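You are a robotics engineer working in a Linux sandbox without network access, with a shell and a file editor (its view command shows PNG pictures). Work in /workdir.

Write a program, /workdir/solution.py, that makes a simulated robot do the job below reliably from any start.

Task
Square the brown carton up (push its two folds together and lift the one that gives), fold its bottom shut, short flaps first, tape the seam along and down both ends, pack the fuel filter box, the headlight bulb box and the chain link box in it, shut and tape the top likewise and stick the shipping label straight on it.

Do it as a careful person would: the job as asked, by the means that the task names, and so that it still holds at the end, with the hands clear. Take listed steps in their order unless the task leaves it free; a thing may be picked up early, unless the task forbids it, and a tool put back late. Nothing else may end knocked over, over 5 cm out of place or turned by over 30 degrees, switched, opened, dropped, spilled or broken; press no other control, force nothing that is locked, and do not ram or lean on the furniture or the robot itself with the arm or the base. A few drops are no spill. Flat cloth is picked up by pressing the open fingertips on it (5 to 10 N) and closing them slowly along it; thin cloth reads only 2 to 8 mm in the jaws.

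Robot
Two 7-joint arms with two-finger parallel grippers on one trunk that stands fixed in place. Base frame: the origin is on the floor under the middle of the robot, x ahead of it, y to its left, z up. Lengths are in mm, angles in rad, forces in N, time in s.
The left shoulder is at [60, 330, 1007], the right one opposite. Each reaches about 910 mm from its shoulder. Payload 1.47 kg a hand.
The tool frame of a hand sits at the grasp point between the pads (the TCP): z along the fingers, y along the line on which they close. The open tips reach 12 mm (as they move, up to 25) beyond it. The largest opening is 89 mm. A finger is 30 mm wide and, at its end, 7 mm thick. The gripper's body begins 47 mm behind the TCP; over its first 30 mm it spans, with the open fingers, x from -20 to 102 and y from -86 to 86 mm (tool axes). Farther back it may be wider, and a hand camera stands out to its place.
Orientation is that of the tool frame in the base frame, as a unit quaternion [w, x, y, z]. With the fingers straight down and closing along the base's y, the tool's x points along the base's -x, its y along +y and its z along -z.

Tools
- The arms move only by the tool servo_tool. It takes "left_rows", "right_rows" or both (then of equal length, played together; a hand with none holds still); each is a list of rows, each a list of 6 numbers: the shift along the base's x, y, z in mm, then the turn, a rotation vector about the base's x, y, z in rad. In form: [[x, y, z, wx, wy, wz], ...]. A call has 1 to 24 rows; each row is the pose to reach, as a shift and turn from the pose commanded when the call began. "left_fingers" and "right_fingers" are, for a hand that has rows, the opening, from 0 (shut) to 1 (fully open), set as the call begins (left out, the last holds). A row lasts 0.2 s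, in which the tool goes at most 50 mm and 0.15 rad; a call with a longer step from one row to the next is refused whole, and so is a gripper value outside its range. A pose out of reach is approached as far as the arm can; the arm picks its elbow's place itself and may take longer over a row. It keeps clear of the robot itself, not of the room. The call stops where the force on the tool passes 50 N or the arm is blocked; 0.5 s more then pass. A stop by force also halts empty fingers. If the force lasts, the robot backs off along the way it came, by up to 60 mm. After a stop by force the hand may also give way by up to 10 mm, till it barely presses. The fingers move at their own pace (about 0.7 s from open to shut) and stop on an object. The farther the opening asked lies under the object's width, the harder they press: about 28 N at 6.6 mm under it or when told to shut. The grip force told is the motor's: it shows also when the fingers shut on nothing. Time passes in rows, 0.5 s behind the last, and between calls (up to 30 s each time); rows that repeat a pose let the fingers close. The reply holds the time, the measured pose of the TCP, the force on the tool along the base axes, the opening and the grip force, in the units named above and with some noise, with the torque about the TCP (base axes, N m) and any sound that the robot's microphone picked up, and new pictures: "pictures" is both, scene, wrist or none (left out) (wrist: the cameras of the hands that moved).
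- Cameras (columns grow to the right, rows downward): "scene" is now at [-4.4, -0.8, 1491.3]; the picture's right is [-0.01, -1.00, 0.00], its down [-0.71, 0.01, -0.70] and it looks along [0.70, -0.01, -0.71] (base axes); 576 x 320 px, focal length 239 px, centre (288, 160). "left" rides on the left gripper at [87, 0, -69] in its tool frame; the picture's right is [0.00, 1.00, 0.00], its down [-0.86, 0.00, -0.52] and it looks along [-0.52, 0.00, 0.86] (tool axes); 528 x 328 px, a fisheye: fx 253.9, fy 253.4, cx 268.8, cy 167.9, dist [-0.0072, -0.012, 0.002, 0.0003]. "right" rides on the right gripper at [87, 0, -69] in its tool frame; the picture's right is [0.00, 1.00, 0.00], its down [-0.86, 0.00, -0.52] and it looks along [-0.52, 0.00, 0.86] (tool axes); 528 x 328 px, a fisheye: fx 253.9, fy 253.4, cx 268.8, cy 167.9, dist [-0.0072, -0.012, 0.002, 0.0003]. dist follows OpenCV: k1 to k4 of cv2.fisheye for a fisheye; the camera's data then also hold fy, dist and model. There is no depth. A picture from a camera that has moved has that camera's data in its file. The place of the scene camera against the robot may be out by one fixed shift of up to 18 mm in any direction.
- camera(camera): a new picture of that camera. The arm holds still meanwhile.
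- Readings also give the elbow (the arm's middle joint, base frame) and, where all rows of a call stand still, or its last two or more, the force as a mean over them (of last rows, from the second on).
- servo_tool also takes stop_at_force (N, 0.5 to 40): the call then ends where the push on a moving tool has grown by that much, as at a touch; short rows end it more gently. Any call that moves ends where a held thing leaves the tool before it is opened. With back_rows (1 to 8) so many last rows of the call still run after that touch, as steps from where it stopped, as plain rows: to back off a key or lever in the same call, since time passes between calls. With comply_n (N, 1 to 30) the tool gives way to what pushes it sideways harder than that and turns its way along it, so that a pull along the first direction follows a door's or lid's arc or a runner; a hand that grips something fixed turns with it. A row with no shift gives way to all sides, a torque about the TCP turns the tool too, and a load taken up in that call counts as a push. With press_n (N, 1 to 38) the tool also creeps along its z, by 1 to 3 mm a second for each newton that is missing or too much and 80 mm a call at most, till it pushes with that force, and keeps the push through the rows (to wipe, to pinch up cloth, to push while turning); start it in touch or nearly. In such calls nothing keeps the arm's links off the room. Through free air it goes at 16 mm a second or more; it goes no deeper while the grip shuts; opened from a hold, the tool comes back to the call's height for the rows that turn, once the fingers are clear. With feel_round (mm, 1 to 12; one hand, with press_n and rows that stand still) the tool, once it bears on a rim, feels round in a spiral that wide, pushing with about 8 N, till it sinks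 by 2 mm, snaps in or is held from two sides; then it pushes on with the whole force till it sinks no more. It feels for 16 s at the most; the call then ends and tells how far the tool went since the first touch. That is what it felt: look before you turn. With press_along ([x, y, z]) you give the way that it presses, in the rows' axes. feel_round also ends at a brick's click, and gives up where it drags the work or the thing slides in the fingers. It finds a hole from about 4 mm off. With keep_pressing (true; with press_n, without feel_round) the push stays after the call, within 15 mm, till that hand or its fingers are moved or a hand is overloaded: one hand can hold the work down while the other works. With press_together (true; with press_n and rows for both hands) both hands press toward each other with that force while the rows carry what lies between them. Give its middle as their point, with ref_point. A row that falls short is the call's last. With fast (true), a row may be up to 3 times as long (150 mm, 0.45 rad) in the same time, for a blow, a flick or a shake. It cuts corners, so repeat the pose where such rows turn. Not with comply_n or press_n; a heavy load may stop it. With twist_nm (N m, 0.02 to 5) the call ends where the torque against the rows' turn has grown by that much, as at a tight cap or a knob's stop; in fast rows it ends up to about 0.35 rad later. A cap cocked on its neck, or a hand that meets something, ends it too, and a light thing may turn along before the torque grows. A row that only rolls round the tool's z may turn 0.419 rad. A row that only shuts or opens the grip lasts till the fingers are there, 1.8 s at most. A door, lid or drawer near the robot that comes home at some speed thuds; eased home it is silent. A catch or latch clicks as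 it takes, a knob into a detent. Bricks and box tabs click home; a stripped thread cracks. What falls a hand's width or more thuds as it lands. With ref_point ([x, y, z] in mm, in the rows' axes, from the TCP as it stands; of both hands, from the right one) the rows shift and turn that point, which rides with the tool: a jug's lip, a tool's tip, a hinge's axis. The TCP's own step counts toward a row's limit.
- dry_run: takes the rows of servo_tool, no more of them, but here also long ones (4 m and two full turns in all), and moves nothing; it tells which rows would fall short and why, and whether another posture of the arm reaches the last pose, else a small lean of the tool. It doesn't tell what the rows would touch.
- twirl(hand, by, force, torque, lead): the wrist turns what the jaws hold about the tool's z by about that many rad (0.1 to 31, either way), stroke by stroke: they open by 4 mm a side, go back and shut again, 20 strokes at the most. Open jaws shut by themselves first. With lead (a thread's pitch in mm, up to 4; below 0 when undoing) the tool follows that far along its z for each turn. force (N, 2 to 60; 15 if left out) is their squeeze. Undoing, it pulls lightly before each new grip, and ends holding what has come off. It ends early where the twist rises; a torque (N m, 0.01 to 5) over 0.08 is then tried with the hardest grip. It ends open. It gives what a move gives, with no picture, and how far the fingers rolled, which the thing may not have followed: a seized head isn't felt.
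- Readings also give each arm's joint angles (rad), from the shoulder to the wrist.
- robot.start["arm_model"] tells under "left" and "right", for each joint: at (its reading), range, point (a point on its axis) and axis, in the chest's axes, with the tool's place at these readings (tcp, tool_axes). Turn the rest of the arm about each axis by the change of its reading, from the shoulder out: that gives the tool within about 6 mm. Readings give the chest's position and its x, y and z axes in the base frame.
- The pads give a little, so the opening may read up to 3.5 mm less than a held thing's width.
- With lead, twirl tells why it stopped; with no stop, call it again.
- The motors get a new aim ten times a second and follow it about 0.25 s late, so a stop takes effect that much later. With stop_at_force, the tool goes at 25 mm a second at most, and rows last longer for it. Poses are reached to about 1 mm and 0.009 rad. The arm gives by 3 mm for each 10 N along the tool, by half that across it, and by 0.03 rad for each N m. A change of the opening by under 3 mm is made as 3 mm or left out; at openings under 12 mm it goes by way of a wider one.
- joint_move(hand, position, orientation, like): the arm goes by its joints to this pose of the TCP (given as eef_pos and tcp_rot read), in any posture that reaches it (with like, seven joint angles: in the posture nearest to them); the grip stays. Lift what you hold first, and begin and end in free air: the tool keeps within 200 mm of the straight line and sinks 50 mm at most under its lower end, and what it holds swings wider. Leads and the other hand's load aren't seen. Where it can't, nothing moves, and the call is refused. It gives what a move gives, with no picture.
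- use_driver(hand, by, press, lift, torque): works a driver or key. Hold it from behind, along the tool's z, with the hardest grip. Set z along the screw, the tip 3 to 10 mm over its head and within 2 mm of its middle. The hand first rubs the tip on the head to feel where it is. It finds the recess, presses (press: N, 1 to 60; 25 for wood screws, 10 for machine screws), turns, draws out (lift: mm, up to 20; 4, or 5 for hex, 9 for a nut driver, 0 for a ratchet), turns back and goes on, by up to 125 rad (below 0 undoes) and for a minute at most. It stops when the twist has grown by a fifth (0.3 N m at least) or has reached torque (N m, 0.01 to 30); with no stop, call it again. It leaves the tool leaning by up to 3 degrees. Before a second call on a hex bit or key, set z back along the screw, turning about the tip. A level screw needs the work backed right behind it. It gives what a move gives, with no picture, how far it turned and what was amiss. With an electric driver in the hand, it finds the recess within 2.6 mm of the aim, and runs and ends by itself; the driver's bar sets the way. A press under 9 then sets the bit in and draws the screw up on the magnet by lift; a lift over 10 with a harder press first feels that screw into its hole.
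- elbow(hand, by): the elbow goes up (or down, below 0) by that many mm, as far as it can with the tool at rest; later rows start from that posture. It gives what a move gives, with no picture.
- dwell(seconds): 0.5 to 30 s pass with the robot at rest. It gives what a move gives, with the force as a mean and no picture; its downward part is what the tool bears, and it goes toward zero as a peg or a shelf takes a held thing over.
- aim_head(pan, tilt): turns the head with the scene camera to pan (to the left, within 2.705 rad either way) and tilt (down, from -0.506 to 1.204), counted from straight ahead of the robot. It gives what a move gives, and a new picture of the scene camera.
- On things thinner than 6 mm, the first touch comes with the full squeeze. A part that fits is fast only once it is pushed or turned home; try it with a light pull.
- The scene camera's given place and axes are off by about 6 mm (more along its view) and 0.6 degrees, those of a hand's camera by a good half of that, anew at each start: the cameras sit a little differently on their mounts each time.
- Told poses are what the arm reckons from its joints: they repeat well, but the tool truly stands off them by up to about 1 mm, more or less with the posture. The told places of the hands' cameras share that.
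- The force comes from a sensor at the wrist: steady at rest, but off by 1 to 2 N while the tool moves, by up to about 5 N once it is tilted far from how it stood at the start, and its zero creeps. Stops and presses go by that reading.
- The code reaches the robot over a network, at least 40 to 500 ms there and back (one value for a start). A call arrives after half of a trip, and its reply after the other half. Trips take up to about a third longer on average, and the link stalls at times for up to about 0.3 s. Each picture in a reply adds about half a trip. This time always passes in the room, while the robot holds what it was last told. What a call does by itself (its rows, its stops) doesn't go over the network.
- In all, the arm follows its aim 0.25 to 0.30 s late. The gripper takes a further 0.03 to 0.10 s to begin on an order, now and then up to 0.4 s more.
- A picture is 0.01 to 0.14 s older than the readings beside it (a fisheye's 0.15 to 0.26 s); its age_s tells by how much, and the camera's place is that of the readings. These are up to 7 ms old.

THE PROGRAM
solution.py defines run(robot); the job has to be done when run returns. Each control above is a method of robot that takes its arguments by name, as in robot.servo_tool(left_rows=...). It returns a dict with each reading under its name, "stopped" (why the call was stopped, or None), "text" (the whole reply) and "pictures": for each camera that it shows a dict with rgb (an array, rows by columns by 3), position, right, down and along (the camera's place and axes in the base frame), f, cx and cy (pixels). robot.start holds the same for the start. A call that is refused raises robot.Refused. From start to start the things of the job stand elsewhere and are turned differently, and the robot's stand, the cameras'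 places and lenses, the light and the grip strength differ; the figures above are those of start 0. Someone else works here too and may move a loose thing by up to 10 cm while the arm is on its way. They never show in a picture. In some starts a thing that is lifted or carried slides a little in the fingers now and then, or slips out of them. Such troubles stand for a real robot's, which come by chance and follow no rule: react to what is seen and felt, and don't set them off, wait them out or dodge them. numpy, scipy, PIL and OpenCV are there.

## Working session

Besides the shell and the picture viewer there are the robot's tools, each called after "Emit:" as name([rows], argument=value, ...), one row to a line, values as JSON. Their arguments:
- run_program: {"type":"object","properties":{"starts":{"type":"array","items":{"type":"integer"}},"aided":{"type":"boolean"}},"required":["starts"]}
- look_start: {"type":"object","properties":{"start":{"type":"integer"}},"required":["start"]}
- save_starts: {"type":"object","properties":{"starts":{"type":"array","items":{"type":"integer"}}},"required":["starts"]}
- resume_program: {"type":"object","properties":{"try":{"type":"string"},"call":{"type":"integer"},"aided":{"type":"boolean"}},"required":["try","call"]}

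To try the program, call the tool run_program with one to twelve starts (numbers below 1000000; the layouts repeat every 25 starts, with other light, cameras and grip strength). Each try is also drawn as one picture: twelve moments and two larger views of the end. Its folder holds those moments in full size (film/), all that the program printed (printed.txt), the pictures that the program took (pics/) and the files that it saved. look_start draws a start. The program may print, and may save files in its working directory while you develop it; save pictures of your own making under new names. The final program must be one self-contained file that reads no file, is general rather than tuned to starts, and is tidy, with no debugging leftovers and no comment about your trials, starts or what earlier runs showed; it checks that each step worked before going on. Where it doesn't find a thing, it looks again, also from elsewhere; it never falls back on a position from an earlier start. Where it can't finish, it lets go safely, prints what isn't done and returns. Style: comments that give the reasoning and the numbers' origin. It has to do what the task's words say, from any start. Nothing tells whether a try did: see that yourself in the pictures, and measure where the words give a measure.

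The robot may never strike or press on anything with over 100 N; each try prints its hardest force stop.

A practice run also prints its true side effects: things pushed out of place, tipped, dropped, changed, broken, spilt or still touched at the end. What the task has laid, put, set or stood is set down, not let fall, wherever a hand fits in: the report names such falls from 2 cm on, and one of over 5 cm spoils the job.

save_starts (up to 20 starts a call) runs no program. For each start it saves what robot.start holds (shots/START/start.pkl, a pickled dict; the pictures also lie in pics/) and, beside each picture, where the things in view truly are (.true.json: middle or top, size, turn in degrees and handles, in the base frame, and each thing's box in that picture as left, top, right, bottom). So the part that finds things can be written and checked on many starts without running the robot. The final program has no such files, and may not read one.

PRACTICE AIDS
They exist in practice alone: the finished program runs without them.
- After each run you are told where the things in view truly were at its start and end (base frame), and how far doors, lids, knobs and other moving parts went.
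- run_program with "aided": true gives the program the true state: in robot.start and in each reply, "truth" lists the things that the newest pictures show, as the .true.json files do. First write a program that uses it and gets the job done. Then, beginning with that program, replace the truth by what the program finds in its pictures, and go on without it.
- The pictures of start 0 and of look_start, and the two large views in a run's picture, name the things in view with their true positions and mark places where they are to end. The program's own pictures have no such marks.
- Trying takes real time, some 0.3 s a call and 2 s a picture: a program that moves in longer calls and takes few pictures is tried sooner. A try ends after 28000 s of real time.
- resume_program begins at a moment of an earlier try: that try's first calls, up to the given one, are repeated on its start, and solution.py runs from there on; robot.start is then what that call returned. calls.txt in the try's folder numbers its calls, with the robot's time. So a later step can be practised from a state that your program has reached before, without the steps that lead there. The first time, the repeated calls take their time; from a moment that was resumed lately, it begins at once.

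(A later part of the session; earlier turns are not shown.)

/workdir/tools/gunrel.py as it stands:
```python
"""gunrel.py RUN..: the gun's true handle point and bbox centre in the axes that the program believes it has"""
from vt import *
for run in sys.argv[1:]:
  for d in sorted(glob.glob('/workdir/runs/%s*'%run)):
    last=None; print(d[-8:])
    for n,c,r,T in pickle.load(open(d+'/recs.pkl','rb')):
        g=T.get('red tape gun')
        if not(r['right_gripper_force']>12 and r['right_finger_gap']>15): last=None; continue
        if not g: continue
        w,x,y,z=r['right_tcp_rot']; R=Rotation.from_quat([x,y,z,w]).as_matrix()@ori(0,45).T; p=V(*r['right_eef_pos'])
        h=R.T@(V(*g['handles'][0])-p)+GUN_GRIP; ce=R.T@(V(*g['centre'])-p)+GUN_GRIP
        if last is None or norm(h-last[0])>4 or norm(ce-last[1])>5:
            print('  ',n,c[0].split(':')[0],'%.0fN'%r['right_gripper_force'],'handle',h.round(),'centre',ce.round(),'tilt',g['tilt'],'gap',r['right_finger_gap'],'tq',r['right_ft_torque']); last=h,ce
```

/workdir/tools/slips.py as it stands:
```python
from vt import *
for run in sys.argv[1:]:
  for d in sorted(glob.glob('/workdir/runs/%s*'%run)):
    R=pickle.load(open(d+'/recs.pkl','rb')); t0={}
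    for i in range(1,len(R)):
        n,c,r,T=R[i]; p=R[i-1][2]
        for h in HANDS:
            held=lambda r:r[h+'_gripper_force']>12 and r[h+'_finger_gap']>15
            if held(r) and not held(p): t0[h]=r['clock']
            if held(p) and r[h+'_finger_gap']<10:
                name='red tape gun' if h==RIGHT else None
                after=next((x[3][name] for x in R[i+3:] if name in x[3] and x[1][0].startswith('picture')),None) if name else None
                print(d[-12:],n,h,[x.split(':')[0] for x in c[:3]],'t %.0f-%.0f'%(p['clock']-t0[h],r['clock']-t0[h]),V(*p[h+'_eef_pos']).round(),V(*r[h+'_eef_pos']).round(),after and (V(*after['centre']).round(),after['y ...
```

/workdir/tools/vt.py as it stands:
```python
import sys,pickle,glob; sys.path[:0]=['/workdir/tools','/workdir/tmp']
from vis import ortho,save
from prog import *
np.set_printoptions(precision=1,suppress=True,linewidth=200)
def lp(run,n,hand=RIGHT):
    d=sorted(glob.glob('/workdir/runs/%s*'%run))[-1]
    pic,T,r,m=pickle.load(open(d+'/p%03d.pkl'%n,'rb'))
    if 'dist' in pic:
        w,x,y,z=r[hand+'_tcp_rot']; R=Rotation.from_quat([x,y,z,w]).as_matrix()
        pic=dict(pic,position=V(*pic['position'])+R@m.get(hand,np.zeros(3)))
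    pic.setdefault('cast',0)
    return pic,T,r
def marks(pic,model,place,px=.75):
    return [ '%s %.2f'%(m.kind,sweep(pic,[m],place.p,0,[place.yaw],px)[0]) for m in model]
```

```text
truly, at the start (base frame, mm): fuel filter box middle [417.0, 31.0, 822.0], turned 71.0 degrees; brown carton inside top [573.0, -183.0, 879.0], turned 178.0 degrees; headlight bulb box middle [509.0, 210.0, 820.0], turned -88.0 degrees; chain link box middle [528.0, 103.0, 814.0], turned 6.0 degrees; shipping label middle [536.0, -18.0, 875.0], turned -96.0 degrees; brown carton back wall middle [422.0, -220.0, 811.0], turned to 178.0 degrees (shut 90.0, open 0.0); brown carton back top flap middle [419.0, -307.0, 811.0], turned to 0.0 degrees (shut 90.0, open 0.0); label stand middle [553.0, -20.0, 837.0], turned -96.0 degrees; brown carton back bottom flap middle [424.0, -134.0, 811.0], turned to 0.0 degrees (shut 90.0, open 0.0); brown carton right bottom flap middle [394.0, -137.0, 804.0], turned to -0.0 degrees (shut 90.0, open 0.0); brown carton front top flap middle [569.0, -311.0, 802.0], turned to -0.0 degrees (shut 90.0, open 0.0); brown carton left wall middle [601.0, -226.0, 808.0], turned to 2.0 degrees (shut 90.0, open 0.0); brown carton left top flap middle [599.0, -308.0, 808.0], turned to 0.0 degrees (shut 90.0, open 0.0); brown carton front bottom flap middle [574.0, -139.0, 802.0], turned to -0.0 degrees (shut 90.0, open 0.0); brown carton left bottom flap middle [604.0, -143.0, 808.0], turned to 0.0 degrees (shut 90.0, open 0.0)
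truly, at the end (base frame, mm): brown carton middle [523.0, -231.0, 850.0], turned -91.0 degrees; shipping label middle [477.0, -228.0, 900.0], turned 178.0 degrees; label stand middle [553.0, -20.0, 837.0], turned -96.0 degrees; red tape gun middle [571.0, -654.0, 829.0], turned 4.0 degrees; brown carton left wall middle [448.0, -123.0, 850.0], turned to 89.3 degrees (shut 90.0, open 0.0); brown carton left top flap middle [448.0, -161.0, 894.0], turned to 89.7 degrees (shut 90.0, open 0.0); brown carton front top flap middle [485.0, -230.0, 898.0], turned to 90.0 degrees (shut 90.0, open 0.0); brown carton right wall middle [444.0, -337.0, 850.0], turned to 89.3 degrees (shut 90.0, open 0.0); brown carton back top flap middle [407.0, -230.0, 898.0], turned to 89.9 degrees (shut 90.0, open 0.0); brown carton right top flap middle [444.0, -299.0, 894.0], turned to 89.7 degrees (shut 90.0, open 0.0); brown carton back wall middle [369.0, -229.0, 850.0], turned to 90.7 degrees (shut 90.0, open 0.0)
truly, parts that move: brown carton back wall turns from 90 (shut) to 0 (open) degrees: 178 at the start, 45 to 178 on the way, 90.7 at the end; brown carton back top flap turns from 90 (shut) to 0 (open) degrees: 0 at the start, -1.2 to 90.3 on the way, 89.9 at the end; brown carton back bottom flap turns from 90 (shut) to 0 (open) degrees: 0 at the start, 0 to 90.3 on the way, 90 at the end; brown carton right bottom flap turns from 90 (shut) to 0 (open) degrees: -0 at the start, -0 to 90.5 on the way, 89.7 at the end; brown carton front top flap turns from 90 (shut) to 0 (open) degrees: -0 at the start, -1.2 to 90.3 on the way, 90 at the end; brown carton left wall turns from 90 (shut) to 0 (open) degrees: 2 at the start, 2 to 135 on the way, 89.3 at the end; brown carton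 left top flap turns from 90 (shut) to 0 (open) degrees: 0 at the start, 0 to 90 on the way, 89.7 at the end; brown carton front bottom flap turns from 90 (shut) to 0 (open) degrees: -0 at the start, -0 to 90.3 on the way, 90 at the end
SETBACK tape the bottom the tape does not run along the seam and down both ends

start 121: the program ran to its end; ended at 1181 s after 618 calls; force stops 0; side effects: none; picture: runs/059_start121/film.png
truly, at the start (base frame, mm): brown carton middle [461.0, -138.0, 802.0], turned -84.0 degrees; fuel filter box middle [438.0, 27.0, 822.0], turned 20.0 degrees; brown carton inside top [419.0, -142.0, 879.0], turned -84.0 degrees; headlight bulb box middle [419.0, 112.0, 820.0], turned -9.0 degrees; chain link box middle [503.0, 295.0, 814.0], turned 114.0 degrees; shipping label middle [571.0, 60.0, 875.0], turned -55.0 degrees; brown carton back bottom flap middle [391.0, -296.0, 811.0], turned to 0.0 degrees (shut 90.0, open 0.0); brown carton front bottom flap middle [375.0, -147.0, 802.0], turned to -0.0 degrees (shut 90.0, open 0.0); brown carton back wall middle [476.0, -287.0, 811.0], turned to 178.0 degrees (shut 90.0, open 0.0); brown carton left bottom flap middle [376.0, -116.0, 808.0], turned to 0.0 degrees (shut 90.0, open 0.0); brown carton left wall middle [458.0, -108.0, 808.0], turned to 2.0 degrees (shut 90.0, open 0.0); brown carton back top flap middle [562.0, -278.0, 811.0], turned to 0.0 degrees (shut 90.0, open 0.0); brown carton front top flap middle [547.0, -129.0, 802.0], turned to -0.0 degrees (shut 90.0, open 0.0); brown carton left top flap middle [540.0, -100.0, 808.0], turned to 0.0 degrees (shut 90.0, open 0.0); label stand middle [586.0, 71.0, 837.0], turned -55.0 degrees; red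 tape gun middle [551.0, -481.0, 829.0], turned 27.0 degrees
truly, at the end (base frame, mm): brown carton middle [577.0, -221.0, 850.0], turned -91.0 degrees; shipping label middle [533.0, -219.0, 900.0], turned 177.0 degrees; label stand middle [586.0, 71.0, 837.0], turned -55.0 degrees; red tape gun middle [556.0, -478.0, 829.0], turned 29.0 degrees; brown carton right top flap middle [499.0, -289.0, 894.0], turned to 89.7 degrees (shut 90.0, open 0.0); brown carton right wall middle [498.0, -327.0, 850.0], turned to 89.3 degrees (shut 90.0, open 0.0); brown carton left wall middle [501.0, -113.0, 850.0], turned to 89.3 degrees (shut 90.0, open 0.0); brown carton left top flap middle [501.0, -152.0, 894.0], turned to 89.7 degrees (shut 90.0, open 0.0); brown carton back top flap middle [461.0, -220.0, 898.0], turned to 89.8 degrees (shut 90.0, open 0.0); brown carton front top flap middle [539.0, -220.0, 898.0], turned to 89.9 degrees (shut 90.0, open 0.0); brown carton left bottom flap middle [501.0, -152.0, 805.0], turned to 89.7 degrees (shut 90.0, open 0.0); brown carton back wall middle [423.0, -220.0, 850.0], turned to 90.7 degrees (shut 90.0, open 0.0)
truly, parts that move: brown carton back bottom flap turns from 90 (shut) to 0 (open) degrees: 0 at the start, 0 to 90.3 on the way, 90 at the end; brown carton front bottom flap turns from 90 (shut) to 0 (open) degrees: -0 at the start, -0 to 90.3 on the way, 90 at the end; brown carton back wall turns from 90 (shut) to 0 (open) degrees: 178 at the start, 45 to 178 on the way, 90.7 at the end; brown carton left bottom flap turns from 90 (shut) to 0 (open) degrees: 0 at the start, 0 to 90 on the way, 89.7 at the end; brown carton left wall turns from 90 (shut) to 0 (open) degrees: 2 at the start, 2 to 135 on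 the way, 89.3 at the end; brown carton back top flap turns from 90 (shut) to 0 (open) degrees: 0 at the start, -0.6 to 90.3 on the way, 89.8 at the end; brown carton front top flap turns from 90 (shut) to 0 (open) degrees: -0 at the start, -1.1 to 90.3 on the way, 89.9 at the end; brown carton left top flap turns from 90 (shut) to 0 (open) degrees: 0 at the start, 0 to 90 on the way, 89.7 at the end
SETBACK pack the chain link box the jaws missed the chain link box

start 100: the program ran to its end; ended at 1203 s after 616 calls; force stops 1, the hardest at 50 N; side effects: none; picture: runs/059_start100/film.png
truly, at the start (base frame, mm): brown carton middle [658.0, -162.0, 802.0], turned -97.0 degrees; fuel filter box middle [599.0, 229.0, 822.0], turned 31.0 degrees; brown carton inside top [616.0, -157.0, 878.0], turned -97.0 degrees; headlight bulb box middle [574.0, 91.0, 820.0], turned 75.0 degrees; chain link box middle [738.0, 246.0, 814.0], turned -139.0 degrees; shipping label middle [673.0, 78.0, 875.0], turned -91.0 degrees; brown carton front bottom flap middle [572.0, -152.0, 802.0], turned to 0.0 degrees (shut 90.0, open 0.0); brown carton left bottom flap middle [580.0, -122.0, 808.0], turned to 0.0 degrees (shut 90.0, open 0.0); brown carton back bottom flap middle [554.0, -300.0, 811.0], turned to 0.0 degrees (shut 90.0, open 0.0); brown carton right bottom flap middle [554.0, -331.0, 804.0], turned to -0.0 degrees (shut 90.0, open 0.0); brown carton left wall middle [662.0, -133.0, 808.0], turned to 2.0 degrees (shut 90.0, open 0.0)
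truly, at the end (base frame, mm): brown carton middle [628.0, -176.0, 850.0], turned -90.0 degrees; shipping label middle [585.0, -176.0, 900.0], turned -179.0 degrees; red tape gun middle [661.0, -568.0, 829.0], turned 22.0 degrees; brown carton right wall middle [552.0, -285.0, 850.0], turned to 88.4 degrees (shut 90.0, open 0.0); brown carton right top flap middle [551.0, -247.0, 894.0], turned to 89.7 degrees (shut 90.0, open 0.0); label stand middle [691.0, 78.0, 837.0], turned -91.0 degrees; brown carton left wall middle [551.0, -72.0, 850.0], turned to 88.4 degrees (shut 90.0, open 0.0)
truly, parts that move: brown carton front bottom flap turns from 90 (shut) to 0 (open) degrees: 0 at the start, 0 to 90.3 on the way, 90 at the end; brown carton left bottom flap turns from 90 (shut) to 0 (open) degrees: 0 at the start, 0 to 90 on the way, 89.7 at the end; brown carton back bottom flap turns from 90 (shut) to 0 (open) degrees: 0 at the start, 0 to 90.3 on the way, 90 at the end; brown carton right bottom flap turns from 90 (shut) to 0 (open) degrees: -0 at the start, -0 to 91 on the way, 89.7 at the end; brown carton left wall turns from 90 (shut) to 0 (open) degrees: 2 at the start, 2 to 135 on the way, 88.4 at the end; brown carton back wall turns from 90 (shut) to 0 (open) degrees: 178 at the start, 45 to 178 on the way, 91.6 at the end; brown carton back top flap turns from 90 (shut) to 0 (open) degrees: 0 at the start, -0.8 to 90.3 on the way, 89.9 at the end; brown carton left top flap turns from 90 (shut) to 0 (open) degrees: 0 at the start, 0 to 90 on the way, 89.7 at the end
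SETBACK press the label down stopped in row 5 (right hand): the force on the tool passed its limit at 50 N (the readings are from

start 101: the program ran to its end; ended at 1095 s after 564 calls; force stops 0; side effects: none; picture: runs/059_start101/film.png
truly, at the start (base frame, mm): fuel filter box middle [482.0, 37.0, 822.0], turned -139.0 degrees; brown carton inside top [558.0, -157.0, 878.0], turned -115.0 degrees; headlight bulb box middle [470.0, 201.0, 820.0], turned -16.0 degrees; chain link box middle [681.0, 206.0, 814.0], turned -151.0 degrees; shipping label middle [655.0, 67.0, 875.0], turned -78.0 degrees; brown carton back bottom flap middle [454.0, -274.0, 811.0], turned to 0.0 degrees (shut 90.0, open 0.0); brown carton right bottom flap middle [445.0, -303.0, 804.0], turned to -0.0 degrees (shut 90.0, open 0.0); brown carton front bottom flap middle [517.0, -138.0, 802.0], turned to 0.0 degrees (shut 90.0, open 0.0); brown carton left bottom flap middle [534.0, -112.0, 808.0], turned to 0.0 degrees (shut 90.0, open 0.0); brown carton back wall middle [533.0, -310.0, 811.0], turned to 178.0 degrees (shut 90.0, open 0.0); brown carton left wall middle [608.0, -147.0, 808.0], turned to 2.0 degrees (shut 90.0, open 0.0); label stand middle [673.0, 71.0, 837.0], turned -78.0 degrees
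truly, at the end (base frame, mm): brown carton middle [586.0, -189.0, 850.0], turned -90.0 degrees; shipping label middle [543.0, -188.0, 900.0], turned -179.0 degrees; label stand middle [673.0, 71.0, 837.0], turned -78.0 degrees; brown carton left top flap middle [510.0, -122.0, 894.0], turned to 89.7 degrees (shut 90.0, open 0.0); brown carton left wall middle [509.0, -84.0, 850.0], turned to 88.3 degrees (shut 90.0, open 0.0); red tape gun middle [633.0, -562.0, 829.0], turned 10.0 degrees; brown carton front top flap middle [547.0, -189.0, 898.0], turned to 90.0 degrees (shut 90.0, open 0.0); brown carton left bottom flap middle [510.0, -122.0, 805.0], turned to 89.7 degrees (shut 90.0, open 0.0); brown carton back top flap middle [470.0, -192.0, 898.0], turned to 90.0 degrees (shut 90.0, open 0.0); brown carton right wall middle [508.0, -297.0, 850.0], turned to 88.3 degrees (shut 90.0, open 0.0); brown carton right top flap middle [507.0, -259.0, 894.0], turned to 89.7 degrees (shut 90.0, open 0.0); brown carton back wall middle [432.0, -192.0, 850.0], turned to 91.7 degrees (shut 90.0, open 0.0)
truly, parts that move: brown carton back bottom flap turns from 90 (shut) to 0 (open) degrees: 0 at the start, 0 to 90.3 on the way, 90 at the end; brown carton right bottom flap turns from 90 (shut) to 0 (open) degrees: -0 at the start, -0 to 90.7 on the way, 89.7 at the end; brown carton front bottom flap turns from 90 (shut) to 0 (open) degrees: 0 at the start, 0 to 90.3 on the way, 90 at the end; brown carton left bottom flap turns from 90 (shut) to 0 (open) degrees: 0 at the start, 0 to 90 on the way, 89.7 at the end; brown carton back wall turns from 90 (shut) to 0 (open) degrees: 178 at the start, 45 to 178 on the way, 91.7 at the end; brown carton left wall turns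 from 90 (shut) to 0 (open) degrees: 2 at the start, 2 to 135 on the way, 88.3 at the end; brown carton back top flap turns from 90 (shut) to 0 (open) degrees: 0 at the start, -0.6 to 90.3 on the way, 90 at the end; brown carton front top flap turns from 90 (shut) to 0 (open) degrees: 0 at the start, -0.8 to 90.3 on the way, 90 at the end

start 102: the program ran to its end; ended at 1260 s after 577 calls; force stops 0; side effects: none; picture: runs/059_start102/film.png
truly, at the start (base frame, mm): brown carton middle [550.0, -185.0, 802.0], turned -90.0 degrees; fuel filter box middle [477.0, 179.0, 822.0], turned -147.0 degrees; brown carton inside top [508.0, -185.0, 878.0], turned -90.0 degrees; headlight bulb box middle [433.0, 63.0, 820.0], turned -59.0 degrees; chain link box middle [627.0, 164.0, 814.0], turned -51.0 degrees; shipping label middle [622.0, 40.0, 875.0], turned -90.0 degrees; brown carton left bottom flap middle [468.0, -155.0, 808.0], turned to 0.0 degrees (shut 90.0, open 0.0); brown carton front bottom flap middle [464.0, -185.0, 802.0], turned to 0.0 degrees (shut 90.0, open 0.0); brown carton left wall middle [550.0, -155.0, 808.0], turned to 2.0 degrees (shut 90.0, open 0.0); brown carton back bottom flap middle [464.0, -335.0, 811.0], turned to 0.0 degrees (shut 90.0, open 0.0); brown carton back wall middle [550.0, -335.0, 811.0], turned to 178.0 degrees (shut 90.0, open 0.0); label stand middle [640.0, 40.0, 837.0], turned -90.0 degrees; brown carton left top flap middle [632.0, -155.0, 808.0], turned to 0.0 degrees (shut 90.0, open 0.0); brown carton front top flap middle [636.0, -185.0, 802.0], turned to 0.0 degrees (shut 90.0, open 0.0); brown carton back top flap middle [636.0, -335.0, 811.0], turned to 0.0 degrees (shut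 90.0, open 0.0)
truly, at the end (base frame, mm): brown carton middle [586.0, -182.0, 850.0], turned -91.0 degrees; shipping label middle [541.0, -180.0, 900.0], turned 180.0 degrees; label stand middle [640.0, 40.0, 837.0], turned -90.0 degrees; brown carton left top flap middle [509.0, -112.0, 894.0], turned to 89.7 degrees (shut 90.0, open 0.0); brown carton left wall middle [510.0, -74.0, 850.0], turned to 90.4 degrees (shut 90.0, open 0.0); red tape gun middle [555.0, -579.0, 829.0], turned 9.0 degrees; brown carton front top flap middle [548.0, -182.0, 898.0], turned to 90.0 degrees (shut 90.0, open 0.0); brown carton back top flap middle [470.0, -180.0, 898.0], turned to 89.9 degrees (shut 90.0, open 0.0); brown carton back wall middle [432.0, -179.0, 850.0], turned to 89.6 degrees (shut 90.0, open 0.0); brown carton right wall middle [508.0, -288.0, 850.0], turned to 90.4 degrees (shut 90.0, open 0.0); brown carton right top flap middle [508.0, -249.0, 894.0], turned to 89.7 degrees (shut 90.0, open 0.0)
truly, parts that move: brown carton left bottom flap turns from 90 (shut) to 0 (open) degrees: 0 at the start, 0 to 90 on the way, 89.7 at the end; brown carton front bottom flap turns from 90 (shut) to 0 (open) degrees: 0 at the start, 0 to 90.3 on the way, 90 at the end; brown carton left wall turns from 90 (shut) to 0 (open) degrees: 2 at the start, 2 to 135 on the way, 90.4 at the end; brown carton back bottom flap turns from 90 (shut) to 0 (open) degrees: 0 at the start, 0 to 90.3 on the way, 90 at the end; brown carton back wall turns from 90 (shut) to 0 (open) degrees: 178 at the start, 45 to 178 on the way, 89.6 at the end; brown carton left top flap turns from 90 (shut) to 0 (open) degrees: 0 at the start, 0 to 90 on the way, 89.7 at the end; brown carton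 front top flap turns from 90 (shut) to 0 (open) degrees: 0 at the start, -1.1 to 90.3 on the way, 90 at the end; brown carton back top flap turns from 90 (shut) to 0 (open) degrees: 0 at the start, -1.1 to 90.3 on the way, 89.9 at the end

start 103: the program ran to its end; ended at 1311 s after 712 calls; force stops 0; side effects: none; picture: runs/059_start103/film.png
truly, at the start (base frame, mm): fuel filter box middle [561.0, -47.0, 822.0], turned 6.0 degrees; brown carton inside top [641.0, -180.0, 878.0], turned -93.0 degrees; headlight bulb box middle [510.0, 111.0, 820.0], turned 143.0 degrees; chain link box middle [615.0, 76.0, 814.0], turned 151.0 degrees; shipping label middle [719.0, 104.0, 875.0], turned -88.0 degrees; brown carton front bottom flap middle [596.0, -177.0, 802.0], turned to 0.0 degrees (shut 90.0, open 0.0); brown carton left bottom flap middle [602.0, -147.0, 808.0], turned to 0.0 degrees (shut 90.0, open 0.0); brown carton back bottom flap middle [588.0, -327.0, 811.0], turned to 0.0 degrees (shut 90.0, open 0.0); brown carton left wall middle [684.0, -152.0, 808.0], turned to 2.0 degrees (shut 90.0, open 0.0); brown carton back wall middle [674.0, -332.0, 811.0], turned to 178.0 degrees (shut 90.0, open 0.0); brown carton left top flap middle [767.0, -157.0, 808.0], turned to 0.0 degrees (shut 90.0, open 0.0); brown carton front top flap middle [769.0, -187.0, 802.0], turned to 0.0 degrees (shut 90.0, open 0.0); brown carton back top flap middle [760.0, -337.0, 811.0], turned to 0.0 degrees (shut 90.0, open 0.0)
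truly, at the end (base frame, mm): brown carton middle [628.0, -179.0, 850.0], turned -91.0 degrees; shipping label middle [584.0, -178.0, 900.0], turned 179.0 degrees; brown carton left top flap middle [553.0, -111.0, 894.0], turned to 89.7 degrees (shut 90.0, open 0.0); brown carton left wall middle [552.0, -73.0, 850.0], turned to 88.2 degrees (shut 90.0, open 0.0); red tape gun middle [656.0, -541.0, 829.0], turned 16.0 degrees; label stand middle [737.0, 105.0, 837.0], turned -88.0 degrees; brown carton back top flap middle [512.0, -182.0, 898.0], turned to 89.8 degrees (shut 90.0, open 0.0); brown carton front top flap middle [590.0, -178.0, 898.0], turned to 89.7 degrees (shut 90.0, open 0.0); brown carton right wall middle [550.0, -287.0, 850.0], turned to 88.2 degrees (shut 90.0, open 0.0); brown carton back wall middle [474.0, -181.0, 850.0], turned to 91.8 degrees (shut 90.0, open 0.0); brown carton right top flap middle [549.0, -249.0, 894.0], turned to 89.7 degrees (shut 90.0, open 0.0)
truly, parts that move: brown carton front bottom flap turns from 90 (shut) to 0 (open) degrees: 0 at the start, 0 to 90.3 on the way, 90 at the end; brown carton left bottom flap turns from 90 (shut) to 0 (open) degrees: 0 at the start, 0 to 90 on the way, 89.7 at the end; brown carton back bottom flap turns from 90 (shut) to 0 (open) degrees: 0 at the start, 0 to 90.3 on the way, 90 at the end; brown carton left wall turns from 90 (shut) to 0 (open) degrees: 2 at the start, 2 to 135 on the way, 88.2 at the end; brown carton back wall turns from 90 (shut) to 0 (open) degrees: 178 at the start, 45 to 178 on the way, 91.8 at the end; brown carton left top flap turns from 90 (shut) to 0 (open) degrees: 0 at the start, 0 to 90 on the way, 89.7 at the end; brown carton front top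 flap turns from 90 (shut) to 0 (open) degrees: 0 at the start, -1.3 to 90.3 on the way, 89.7 at the end; brown carton back top flap turns from 90 (shut) to 0 (open) degrees: 0 at the start, -1.3 to 90.3 on the way, 89.8 at the end
SETBACK tape the top stopped in row 3 (left hand): the arm was blocked (hand on something outside); the commanded pose is

start 105: the program ran to its end; ended at 1108 s after 588 calls; force stops 0; side effects: none; picture: runs/059_start105/film.png
truly, at the start (base frame, mm): fuel filter box middle [438.0, -33.0, 822.0], turned -86.0 degrees; brown carton inside top [552.0, -222.0, 878.0], turned -103.0 degrees; headlight bulb box middle [535.0, 8.0, 820.0], turned 92.0 degrees; chain link box middle [520.0, 163.0, 814.0], turned -2.0 degrees; shipping label middle [651.0, 123.0, 875.0], turned -110.0 degrees; brown carton front bottom flap middle [509.0, -213.0, 802.0], turned to 0.0 degrees (shut 90.0, open 0.0); brown carton left bottom flap middle [519.0, -184.0, 808.0], turned to 0.0 degrees (shut 90.0, open 0.0); brown carton back bottom flap middle [476.0, -359.0, 811.0], turned to 0.0 degrees (shut 90.0, open 0.0); brown carton left wall middle [600.0, -202.0, 808.0], turned to 2.0 degrees (shut 90.0, open 0.0); brown carton back wall middle [561.0, -378.0, 811.0], turned to 178.0 degrees (shut 90.0, open 0.0); brown carton left top flap middle [680.0, -220.0, 808.0], turned to 0.0 degrees (shut 90.0, open 0.0); label stand middle [668.0, 117.0, 837.0], turned -110.0 degrees; brown carton front top flap middle [678.0, -250.0, 802.0], turned to 0.0 degrees (shut 90.0, open 0.0); brown carton back top flap middle [645.0, -397.0, 811.0], turned to 0.0 degrees (shut 90.0, open 0.0)
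truly, at the end (base frame, mm): brown carton middle [609.0, -210.0, 850.0], turned -91.0 degrees; shipping label middle [567.0, -209.0, 900.0], turned 179.0 degrees; label stand middle [668.0, 117.0, 837.0], turned -110.0 degrees; red tape gun middle [616.0, -582.0, 829.0], turned -6.0 degrees; brown carton left wall middle [534.0, -103.0, 850.0], turned to 89.4 degrees (shut 90.0, open 0.0); brown carton left top flap middle [534.0, -141.0, 894.0], turned to 89.7 degrees (shut 90.0, open 0.0); brown carton right wall middle [531.0, -317.0, 850.0], turned to 89.4 degrees (shut 90.0, open 0.0); brown carton right top flap middle [531.0, -278.0, 894.0], turned to 89.7 degrees (shut 90.0, open 0.0); brown carton back top flap middle [494.0, -210.0, 898.0], turned to 90.0 degrees (shut 90.0, open 0.0); brown carton front top flap middle [571.0, -210.0, 898.0], turned to 90.0 degrees (shut 90.0, open 0.0); brown carton back wall middle [456.0, -209.0, 850.0], turned to 90.6 degrees (shut 90.0, open 0.0)
truly, parts that move: brown carton front bottom flap turns from 90 (shut) to 0 (open) degrees: 0 at the start, 0 to 90.3 on the way, 90 at the end; brown carton left bottom flap turns from 90 (shut) to 0 (open) degrees: 0 at the start, 0 to 90 on the way, 89.7 at the end; brown carton back bottom flap turns from 90 (shut) to 0 (open) degrees: 0 at the start, 0 to 90.3 on the way, 90 at the end; brown carton left wall turns from 90 (shut) to 0 (open) degrees: 2 at the start, 2 to 135 on the way, 89.4 at the end; brown carton back wall turns from 90 (shut) to 0 (open) degrees: 178 at the start, 45 to 178 on the way, 90.6 at the end; brown carton left top flap turns from 90 (shut) to 0 (open) degrees: 0 at the start, 0 to 90 on the way, 89.7 at the end; brown carton front top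 flap turns from 90 (shut) to 0 (open) degrees: 0 at the start, -1.1 to 90.3 on the way, 90 at the end; brown carton back top flap turns from 90 (shut) to 0 (open) degrees: 0 at the start, -1.1 to 90.3 on the way, 90 at the end

start 108: the program ran to its end; ended at 545 s after 250 calls; force stops 0; side effects: lot carton back bottom is still touched; lot carton front bottom is still touched; picture: runs/059_start108/film.png
truly, at the start (base frame, mm): brown carton middle [521.0, -246.0, 802.0], turned -80.0 degrees; fuel filter box middle [423.0, -24.0, 822.0], turned 92.0 degrees; brown carton inside top [480.0, -254.0, 878.0], turned -80.0 degrees; headlight bulb box middle [546.0, 152.0, 820.0], turned 146.0 degrees; chain link box middle [512.0, 27.0, 814.0], turned 145.0 degrees; shipping label middle [617.0, -7.0, 875.0], turned -83.0 degrees; brown carton left bottom flap middle [435.0, -231.0, 808.0], turned to 0.0 degrees (shut 90.0, open 0.0); brown carton front bottom flap middle [436.0, -262.0, 802.0], turned to 0.0 degrees (shut 90.0, open 0.0); brown carton left wall middle [516.0, -217.0, 808.0], turned to 2.0 degrees (shut 90.0, open 0.0); brown carton back bottom flap middle [463.0, -409.0, 811.0], turned to 0.0 degrees (shut 90.0, open 0.0); brown carton back wall middle [548.0, -394.0, 811.0], turned to 178.0 degrees (shut 90.0, open 0.0); brown carton left top flap middle [597.0, -202.0, 808.0], turned to 0.0 degrees (shut 90.0, open 0.0); brown carton front top flap middle [606.0, -231.0, 802.0], turned to 0.0 degrees (shut 90.0, open 0.0); label stand middle [635.0, -4.0, 837.0], turned -83.0 degrees; brown carton back top flap middle [633.0, -378.0, 811.0], turned to 0.0 degrees (shut 90.0, open 0.0)
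truly, at the end (base frame, mm): brown carton middle [428.0, -228.0, 924.0], turned -91.0 degrees; fuel filter box middle [423.0, -24.0, 822.0], turned 92.0 degrees; brown carton inside top [505.0, -229.0, 966.0], turned -91.0 degrees; headlight bulb box middle [546.0, 152.0, 820.0], turned 146.0 degrees; chain link box middle [512.0, 27.0, 814.0], turned 145.0 degrees; shipping label middle [617.0, -7.0, 875.0], turned -83.0 degrees; brown carton left bottom flap middle [506.0, -161.0, 969.0], turned to 89.3 degrees (shut 90.0, open 0.0); brown carton front bottom flap middle [466.0, -229.0, 976.0], turned to 83.9 degrees (shut 90.0, open 0.0); brown carton left wall middle [507.0, -123.0, 924.0], turned to 89.8 degrees (shut 90.0, open 0.0); brown carton back bottom flap middle [544.0, -231.0, 977.0], turned to 83.2 degrees (shut 90.0, open 0.0); brown carton back wall middle [582.0, -231.0, 924.0], turned to 90.2 degrees (shut 90.0, open 0.0); brown carton right bottom flap middle [504.0, -298.0, 969.0], turned to 89.3 degrees (shut 90.0, open 0.0); brown carton left top flap middle [507.0, -123.0, 841.0], turned to 0.0 degrees (shut 90.0, open 0.0); brown carton front top flap middle [428.0, -228.0, 838.0], turned to -0.1 degrees (shut 90.0, open 0.0); brown carton right wall middle [503.0, -337.0, 924.0], turned to 89.8 degrees (shut 90.0, open 0.0); brown carton back top flap middle [580.0, -231.0, 838.0], turned to 2.2 degrees (shut 90.0, open 0.0)
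truly, parts that move: brown carton left bottom flap turns from 90 (shut) to 0 (open) degrees: 0 at the start, 0 to 90 on the way, 89.3 at the end; brown carton front bottom flap turns from 90 (shut) to 0 (open) degrees: 0 at the start, 0 to 90.3 on the way, 83.9 at the end; brown carton left wall turns from 90 (shut) to 0 (open) degrees: 2 at the start, 2 to 135 on the way, 89.8 at the end; brown carton back bottom flap turns from 90 (shut) to 0 (open) degrees: 0 at the start, 0 to 90.3 on the way, 83.2 at the end; brown carton back wall turns from 90 (shut) to 0 (open) degrees: 178 at the start, 45 to 178 on the way, 90.2 at the end; brown carton left top flap turns from 90 (shut) to 0 (open) degrees: 0 at the start, 0 to 0 on the way, 0 at the end; brown carton front top flap turns from 90 (shut) to 0 (open) degrees: 0 at the start, -0.8 to 3.8 on the way, -0.1 at the end; brown carton back top flap turns from 90 (shut) to 0 (open) degrees: 0 at the start, -0.6 to 3.1 on the way, 2.2 at the end
SETBACK tape the bottom the tape gun has slid in the jaws
SETBACK tape the bottom the tape gun is nowhere to be seen
SETBACK tape the bottom the tape gun is nowhere to be seen
SETBACK tape the bottom the tape gun is nowhere to be seen
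SETBACK tape the bottom the tape gun is nowhere to be seen
SETBACK tape the bottom the tape gun is nowhere to be seen

start 109: the program ran to its end; ended at 1191 s after 616 calls; force stops 0; side effects: none; picture: runs/059_start109/film.png
truly, at the start (base frame, mm): fuel filter box middle [416.0, -186.0, 822.0], turned 96.0 degrees; brown carton inside top [537.0, -275.0, 879.0], turned -101.0 degrees; headlight bulb box middle [439.0, 32.0, 820.0], turned -156.0 degrees; chain link box middle [444.0, 187.0, 814.0], turned -115.0 degrees; shipping label middle [590.0, 61.0, 875.0], turned -112.0 degrees; brown carton back bottom flap middle [466.0, -414.0, 811.0], turned to 0.0 degrees (shut 90.0, open 0.0); brown carton front bottom flap middle [493.0, -267.0, 802.0], turned to -0.0 degrees (shut 90.0, open 0.0); brown carton left bottom flap middle [503.0, -238.0, 808.0], turned to 0.0 degrees (shut 90.0, open 0.0); brown carton back wall middle [551.0, -430.0, 811.0], turned to 178.0 degrees (shut 90.0, open 0.0); brown carton left wall middle [584.0, -253.0, 808.0], turned to 2.0 degrees (shut 90.0, open 0.0); label stand middle [607.0, 55.0, 837.0], turned -112.0 degrees
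truly, at the end (base frame, mm): brown carton middle [569.0, -181.0, 850.0], turned -91.0 degrees; shipping label middle [524.0, -179.0, 900.0], turned 180.0 degrees; label stand middle [607.0, 55.0, 837.0], turned -112.0 degrees; brown carton left top flap middle [494.0, -112.0, 894.0], turned to 89.7 degrees (shut 90.0, open 0.0); brown carton left wall middle [493.0, -74.0, 850.0], turned to 89.1 degrees (shut 90.0, open 0.0); red tape gun middle [561.0, -646.0, 829.0], turned 2.0 degrees; brown carton front top flap middle [531.0, -180.0, 898.0], turned to 89.9 degrees (shut 90.0, open 0.0); brown carton back top flap middle [453.0, -181.0, 898.0], turned to 89.9 degrees (shut 90.0, open 0.0); brown carton back wall middle [415.0, -181.0, 850.0], turned to 90.9 degrees (shut 90.0, open 0.0); brown carton right top flap middle [491.0, -249.0, 894.0], turned to 89.7 degrees (shut 90.0, open 0.0); brown carton right wall middle [490.0, -288.0, 850.0], turned to 89.1 degrees (shut 90.0, open 0.0)
truly, parts that move: brown carton back bottom flap turns from 90 (shut) to 0 (open) degrees: 0 at the start, 0 to 90.3 on the way, 90 at the end; brown carton front bottom flap turns from 90 (shut) to 0 (open) degrees: -0 at the start, -0 to 90.3 on the way, 90 at the end; brown carton left bottom flap turns from 90 (shut) to 0 (open) degrees: 0 at the start, 0 to 90 on the way, 89.7 at the end; brown carton back wall turns from 90 (shut) to 0 (open) degrees: 178 at the start, 45 to 178 on the way, 90.9 at the end; brown carton left wall turns from 90 (shut) to 0 (open) degrees: 2 at the start, 2 to 135 on the way, 89.1 at the end; brown carton back top flap turns from 90 (shut) to 0 (open) degrees: 0 at the start, -0.3 to 90.3 on the way, 89.9 at the end; brown carton front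 top flap turns from 90 (shut) to 0 (open) degrees: -0 at the start, -1.1 to 90.3 on the way, 89.9 at the end; brown carton left top flap turns from 90 (shut) to 0 (open) degrees: 0 at the start, 0 to 90 on the way, 89.7 at the end
SETBACK pack the fuel filter box stopped in row 6 (left hand): the held thing left the tool; the commanded pose is now the measured o
```

```bash
cd /workdir; rm -rf prog_v5; cp -r prog prog_v5; cd tools; cat lg.sh; python3 slips.py 059; for d in ../runs/059*; do echo ${d: -3} $(grep -h "# seat" $d/log.txt | sed 's/.*slide=\(.*\), tilt=\(.*\)).*/\1,\2/'); done; grep -n "SETBACK" ../runs/059_start108/log.txt | head -3; python3 gunrel.py 059_start108
```

```text
#!/bin/bash
# lg.sh RUN a b : log lines for calls a..b, without flap angles / carton
d=$(ls -d /workdir/runs/$1* | tail -1); awk -v a=$2 -v b=$3 '{n=($1=="."?$2:$1); if(n+0>0) c=n+0; if(c>=a&&c<=b) print}' $d/log.txt | grep -v "${SKIP:-^\.}" | sed -E 's/ (b[bt]f|f[bt]f|l[bt]f|r[bt]f|lw)-?[0-9]+//g' | { [ -z "$C" ] && sed -E 's/ C [-0-9,]+ y-?[0-9]+ t[0-9]+//' || cat; } | cut -c1-${W:-130}
059_start108 166 right ['carry_gun', 'return_gun', 'tape'] t 30-36 [ 496. -438. 1197.] [ 516. -568. 1072.] None
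059_start119 404 right ['return_gun', 'tape', 'dev'] t 124-127 [ 504. -555. 1007.] [ 505. -618.  942.] (array([ 559., -623.,  829.]), 56.0, 0)
100 5,46 4,45 4,46 5,46 5,46 5,46 5,46 3,45 3,45 5,46 4,46 4,47
101 2,46 0,45 1,45 1,45 1,45 2,46 1,46 2,46 0,46 0,46 1,46 3,47
102 3,45 3,45 3,45 3,45 3,45 2,45 2,45 2,45 2,45 2,46 3,46 3,46
103 2,48 2,48 2,48 1,47 9,48 10,48 2,50 2,50 2,50 3,51 3,51 5,51 2,48 1,49 2,49 4,49 7,49 9,50
105 1,47 1,47 1,47 1,47 3,47 2,48 1,47 1,46 1,46 2,47 2,47 2,48
108 5,46 56,54 54,53 54,53
109 -1,45 0,45 -1,45 2,46 0,46 -1,46 1,46 1,45 1,45 2,46 2,46 1,46
113 5,52 6,51 5,51 5,51 5,51 3,51 -2,49 0,49 0,49 1,50 1,50 0,50
114 2,46 2,45 2,45 3,45 3,45 4,46 4,45 3,45 3,45 6,46 4,46 3,46
117 4,51 4,51 5,51 7,52 6,52 52,52 3,46 2,46 2,45 3,46 3,47 4,47
119 6,65 6,65 -2,65 5,65 5,65 5,64 6,52 5,52 6,52 4,51 13,53 14,52 7,52 6,51 7,52 6,51 7,51 9,52
121 2,49 2,50 3,50 3,50 3,50 2,51 -1,47 0,46 -1,46 2,47 0,47 -1,47
206:!! SETBACK tape the bottom the tape gun has slid in the jaws
227:!! SETBACK tape the bottom the tape gun is nowhere to be seen
248:!! SETBACK tape the bottom the tape gun is nowhere to be seen
start108
   150 grip 28N handle [ 2.  1. 29.] centre [96. 18. 29.] tilt 0 gap 22.0 tq [0.09, -0.14, 0.04]
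   157 carry_gun 28N handle [51. -1. 15.] centre [145.  16.  16.] tilt 88 gap 22.0 tq [0.34, 0.16, -0.29]
```

View /workdir/runs/059_start108/film.png

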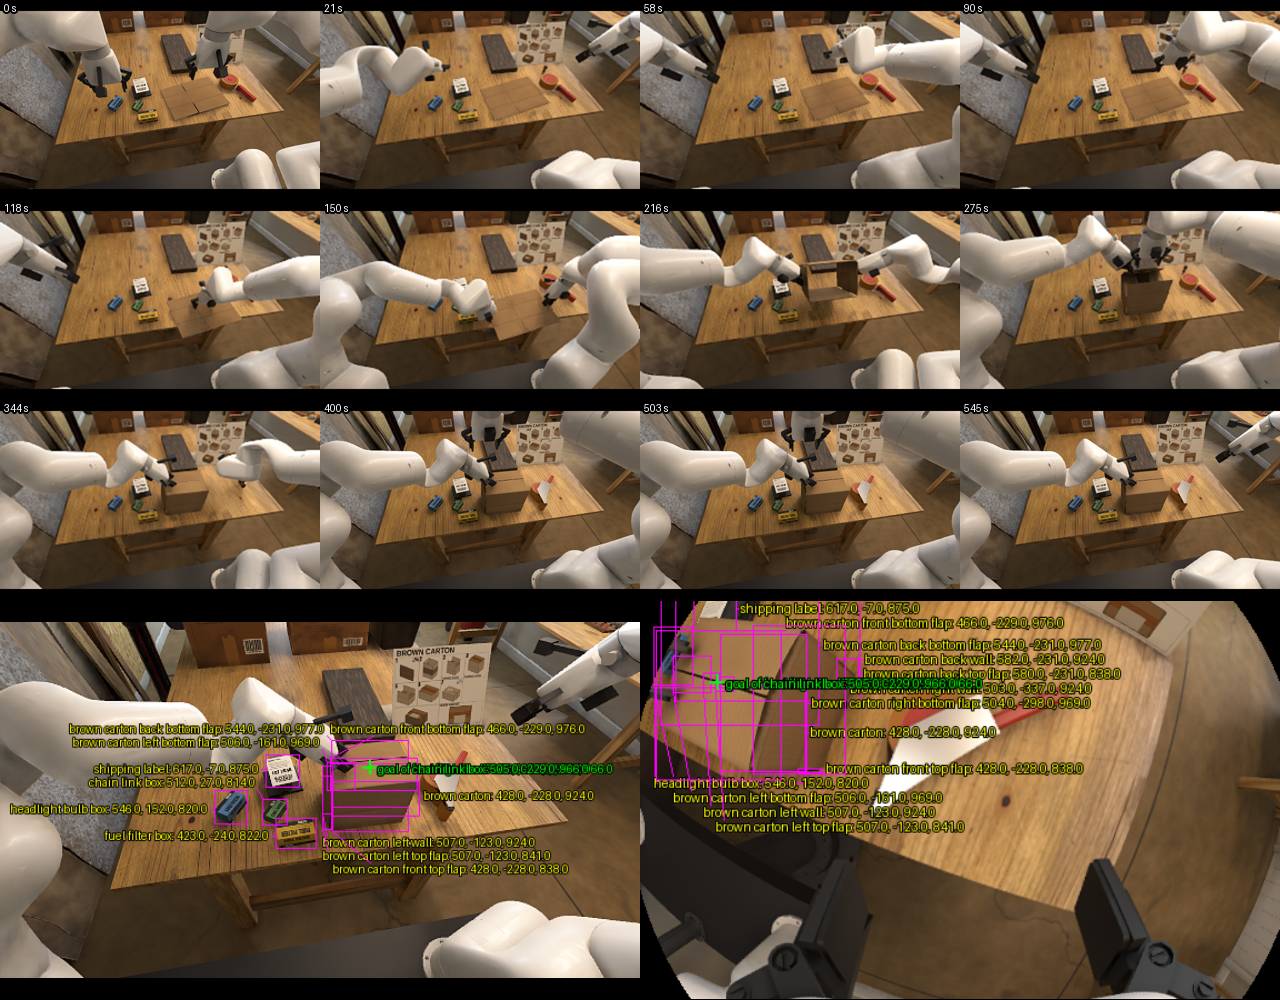

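```bash
cd /workdir/tools; for s in 100 103 113 117 121; do echo == $s; grep -v "^\." ../runs/059_start$s/log.txt | grep -B5 "SETBACK" | sed -E 's/ (b[bt]f|f[bt]f|l[bt]f|r[bt]f|lw)-?[0-9]+//g' | cut -c1-190; done
```

```text
== 100
 597 stick_label:1617   L[581,-116,928|F 1.4,-0.2,1.2|g13] r[F -2,-1,9]   
 598 stick_label:1619   L[580,-80,929|F 1.0,-0.1,1.3|g13] r[F -2,-1,9]   
 599 stick_label:1620   L[524,125,1069|F 1.1,0.0,0.4|g13] r[F -2,-1,9]   
== STEP 14 press the label down call 599 1164s
 600 press_label:1626   R[584,-228,930|F 0.4,-1.7,1.7|g30] C 628,-176,850 y-90 t90  !STOP stopped in row 5 (right hand): the force on the tool passed its limit at 50 N (the readings are from
!! SETBACK press the label down stopped in row 5 (right hand): the force on the tool passed its limit at 50 N (the readings are from after the stop); the commanded pose is now the measured o
== 103
 530 carry_gun:1459   R[547,-394,1158|F -1.1,0.5,-4.4|g22]  heard snap 
# seat Seat(slide=3, tilt=51) 0.2s
 533 carry_gun:1459   R[509,-502,1001|F -1.0,-0.1,-4.2|g22]   
# seat Seat(slide=5, tilt=51) 0.2s
 538 return_gun:1524   R[607,-575,882|F -0.8,-0.5,-4.6|g22]   
!! SETBACK tape the top stopped in row 3 (left hand): the arm was blocked (hand on something outside); the commanded pose is now the measured one
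== 113
 # match headlight bulb box 0.70 434.0,225.9 58.6 moved 1.0,-1.2
 344 pick_box:1107   L[420,202,925|F 0.9,0.5,0.6|g69] C 581,-179,850 y-90 t90 he 435,227,820 y59 t0  
 345 reach_down:1037   L[420,202,844|F 1.0,0.5,0.7|g69] C 581,-179,850 y-90 t90  
 346 take:1048 grip  L[420,202,844|F 0.9,0.2,0.8|g0]   
 347 take:1050 grip  L[420,202,844|F 0.7,0.5,0.7|g65]   
!! SETBACK pack the headlight bulb box the jaws missed the headlight bulb box
== 117
 # match headlight bulb box 0.69 569.6,100.3 -24.9 moved 0.5,-0.2
 336 pick_box:1107   L[544,112,924|F 0.1,0.3,-0.3|g69] C 581,-208,850 y-90 t90 he 569,99,820 y-26 t0  
 337 reach_down:1037   L[543,111,844|F 0.1,0.2,-0.4|g69] C 581,-208,850 y-90 t90  
 338 take:1048 grip  L[544,112,844|F 0.2,0.3,-0.2|g0]   
 339 take:1050 grip  L[544,112,844|F 0.3,0.2,-0.3|g65]   
!! SETBACK pack the headlight bulb box the jaws missed the headlight bulb box
--
 # match headlight bulb box 0.23 567.4,79.1 -25.6 moved -2.0,-20.7
 # match headlight bulb box 0.30 566.8,76.6 -37.7 moved -2.5,-23.2
 # match headlight bulb box 0.22 556.2,98.1 -43.1 moved -13.1,-1.8
 # match headlight bulb box 0.79 543.6,34.0 -23.6 moved -1.7,-5.8
 # match headlight bulb box 0.67 543.8,35.6 -25.6 moved -1.6,-4.2
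!! SETBACK pack the headlight bulb box the fingers have no room at the headlight bulb box
== 121
 # match chain link box 0.83 503.1,294.6 -64.3 moved 0.8,-1.8
 386 pick_box:1107   L[509,283,915|F 0.5,0.8,-0.3|g64] C 573,-219,850 y-90 t90 ch 503,295,814 y114 t0  
 387 reach_down:1037   L[509,283,835|F 0.4,0.6,-0.3|g64] C 573,-219,850 y-90 t90  
 388 take:1048 grip  L[509,283,835|F 0.3,0.7,-0.3|g0]   
 389 take:1050 grip  L[510,283,835|F 0.3,0.5,-0.2|g60]   
!! SETBACK pack the chain link box the jaws missed the chain link box
```

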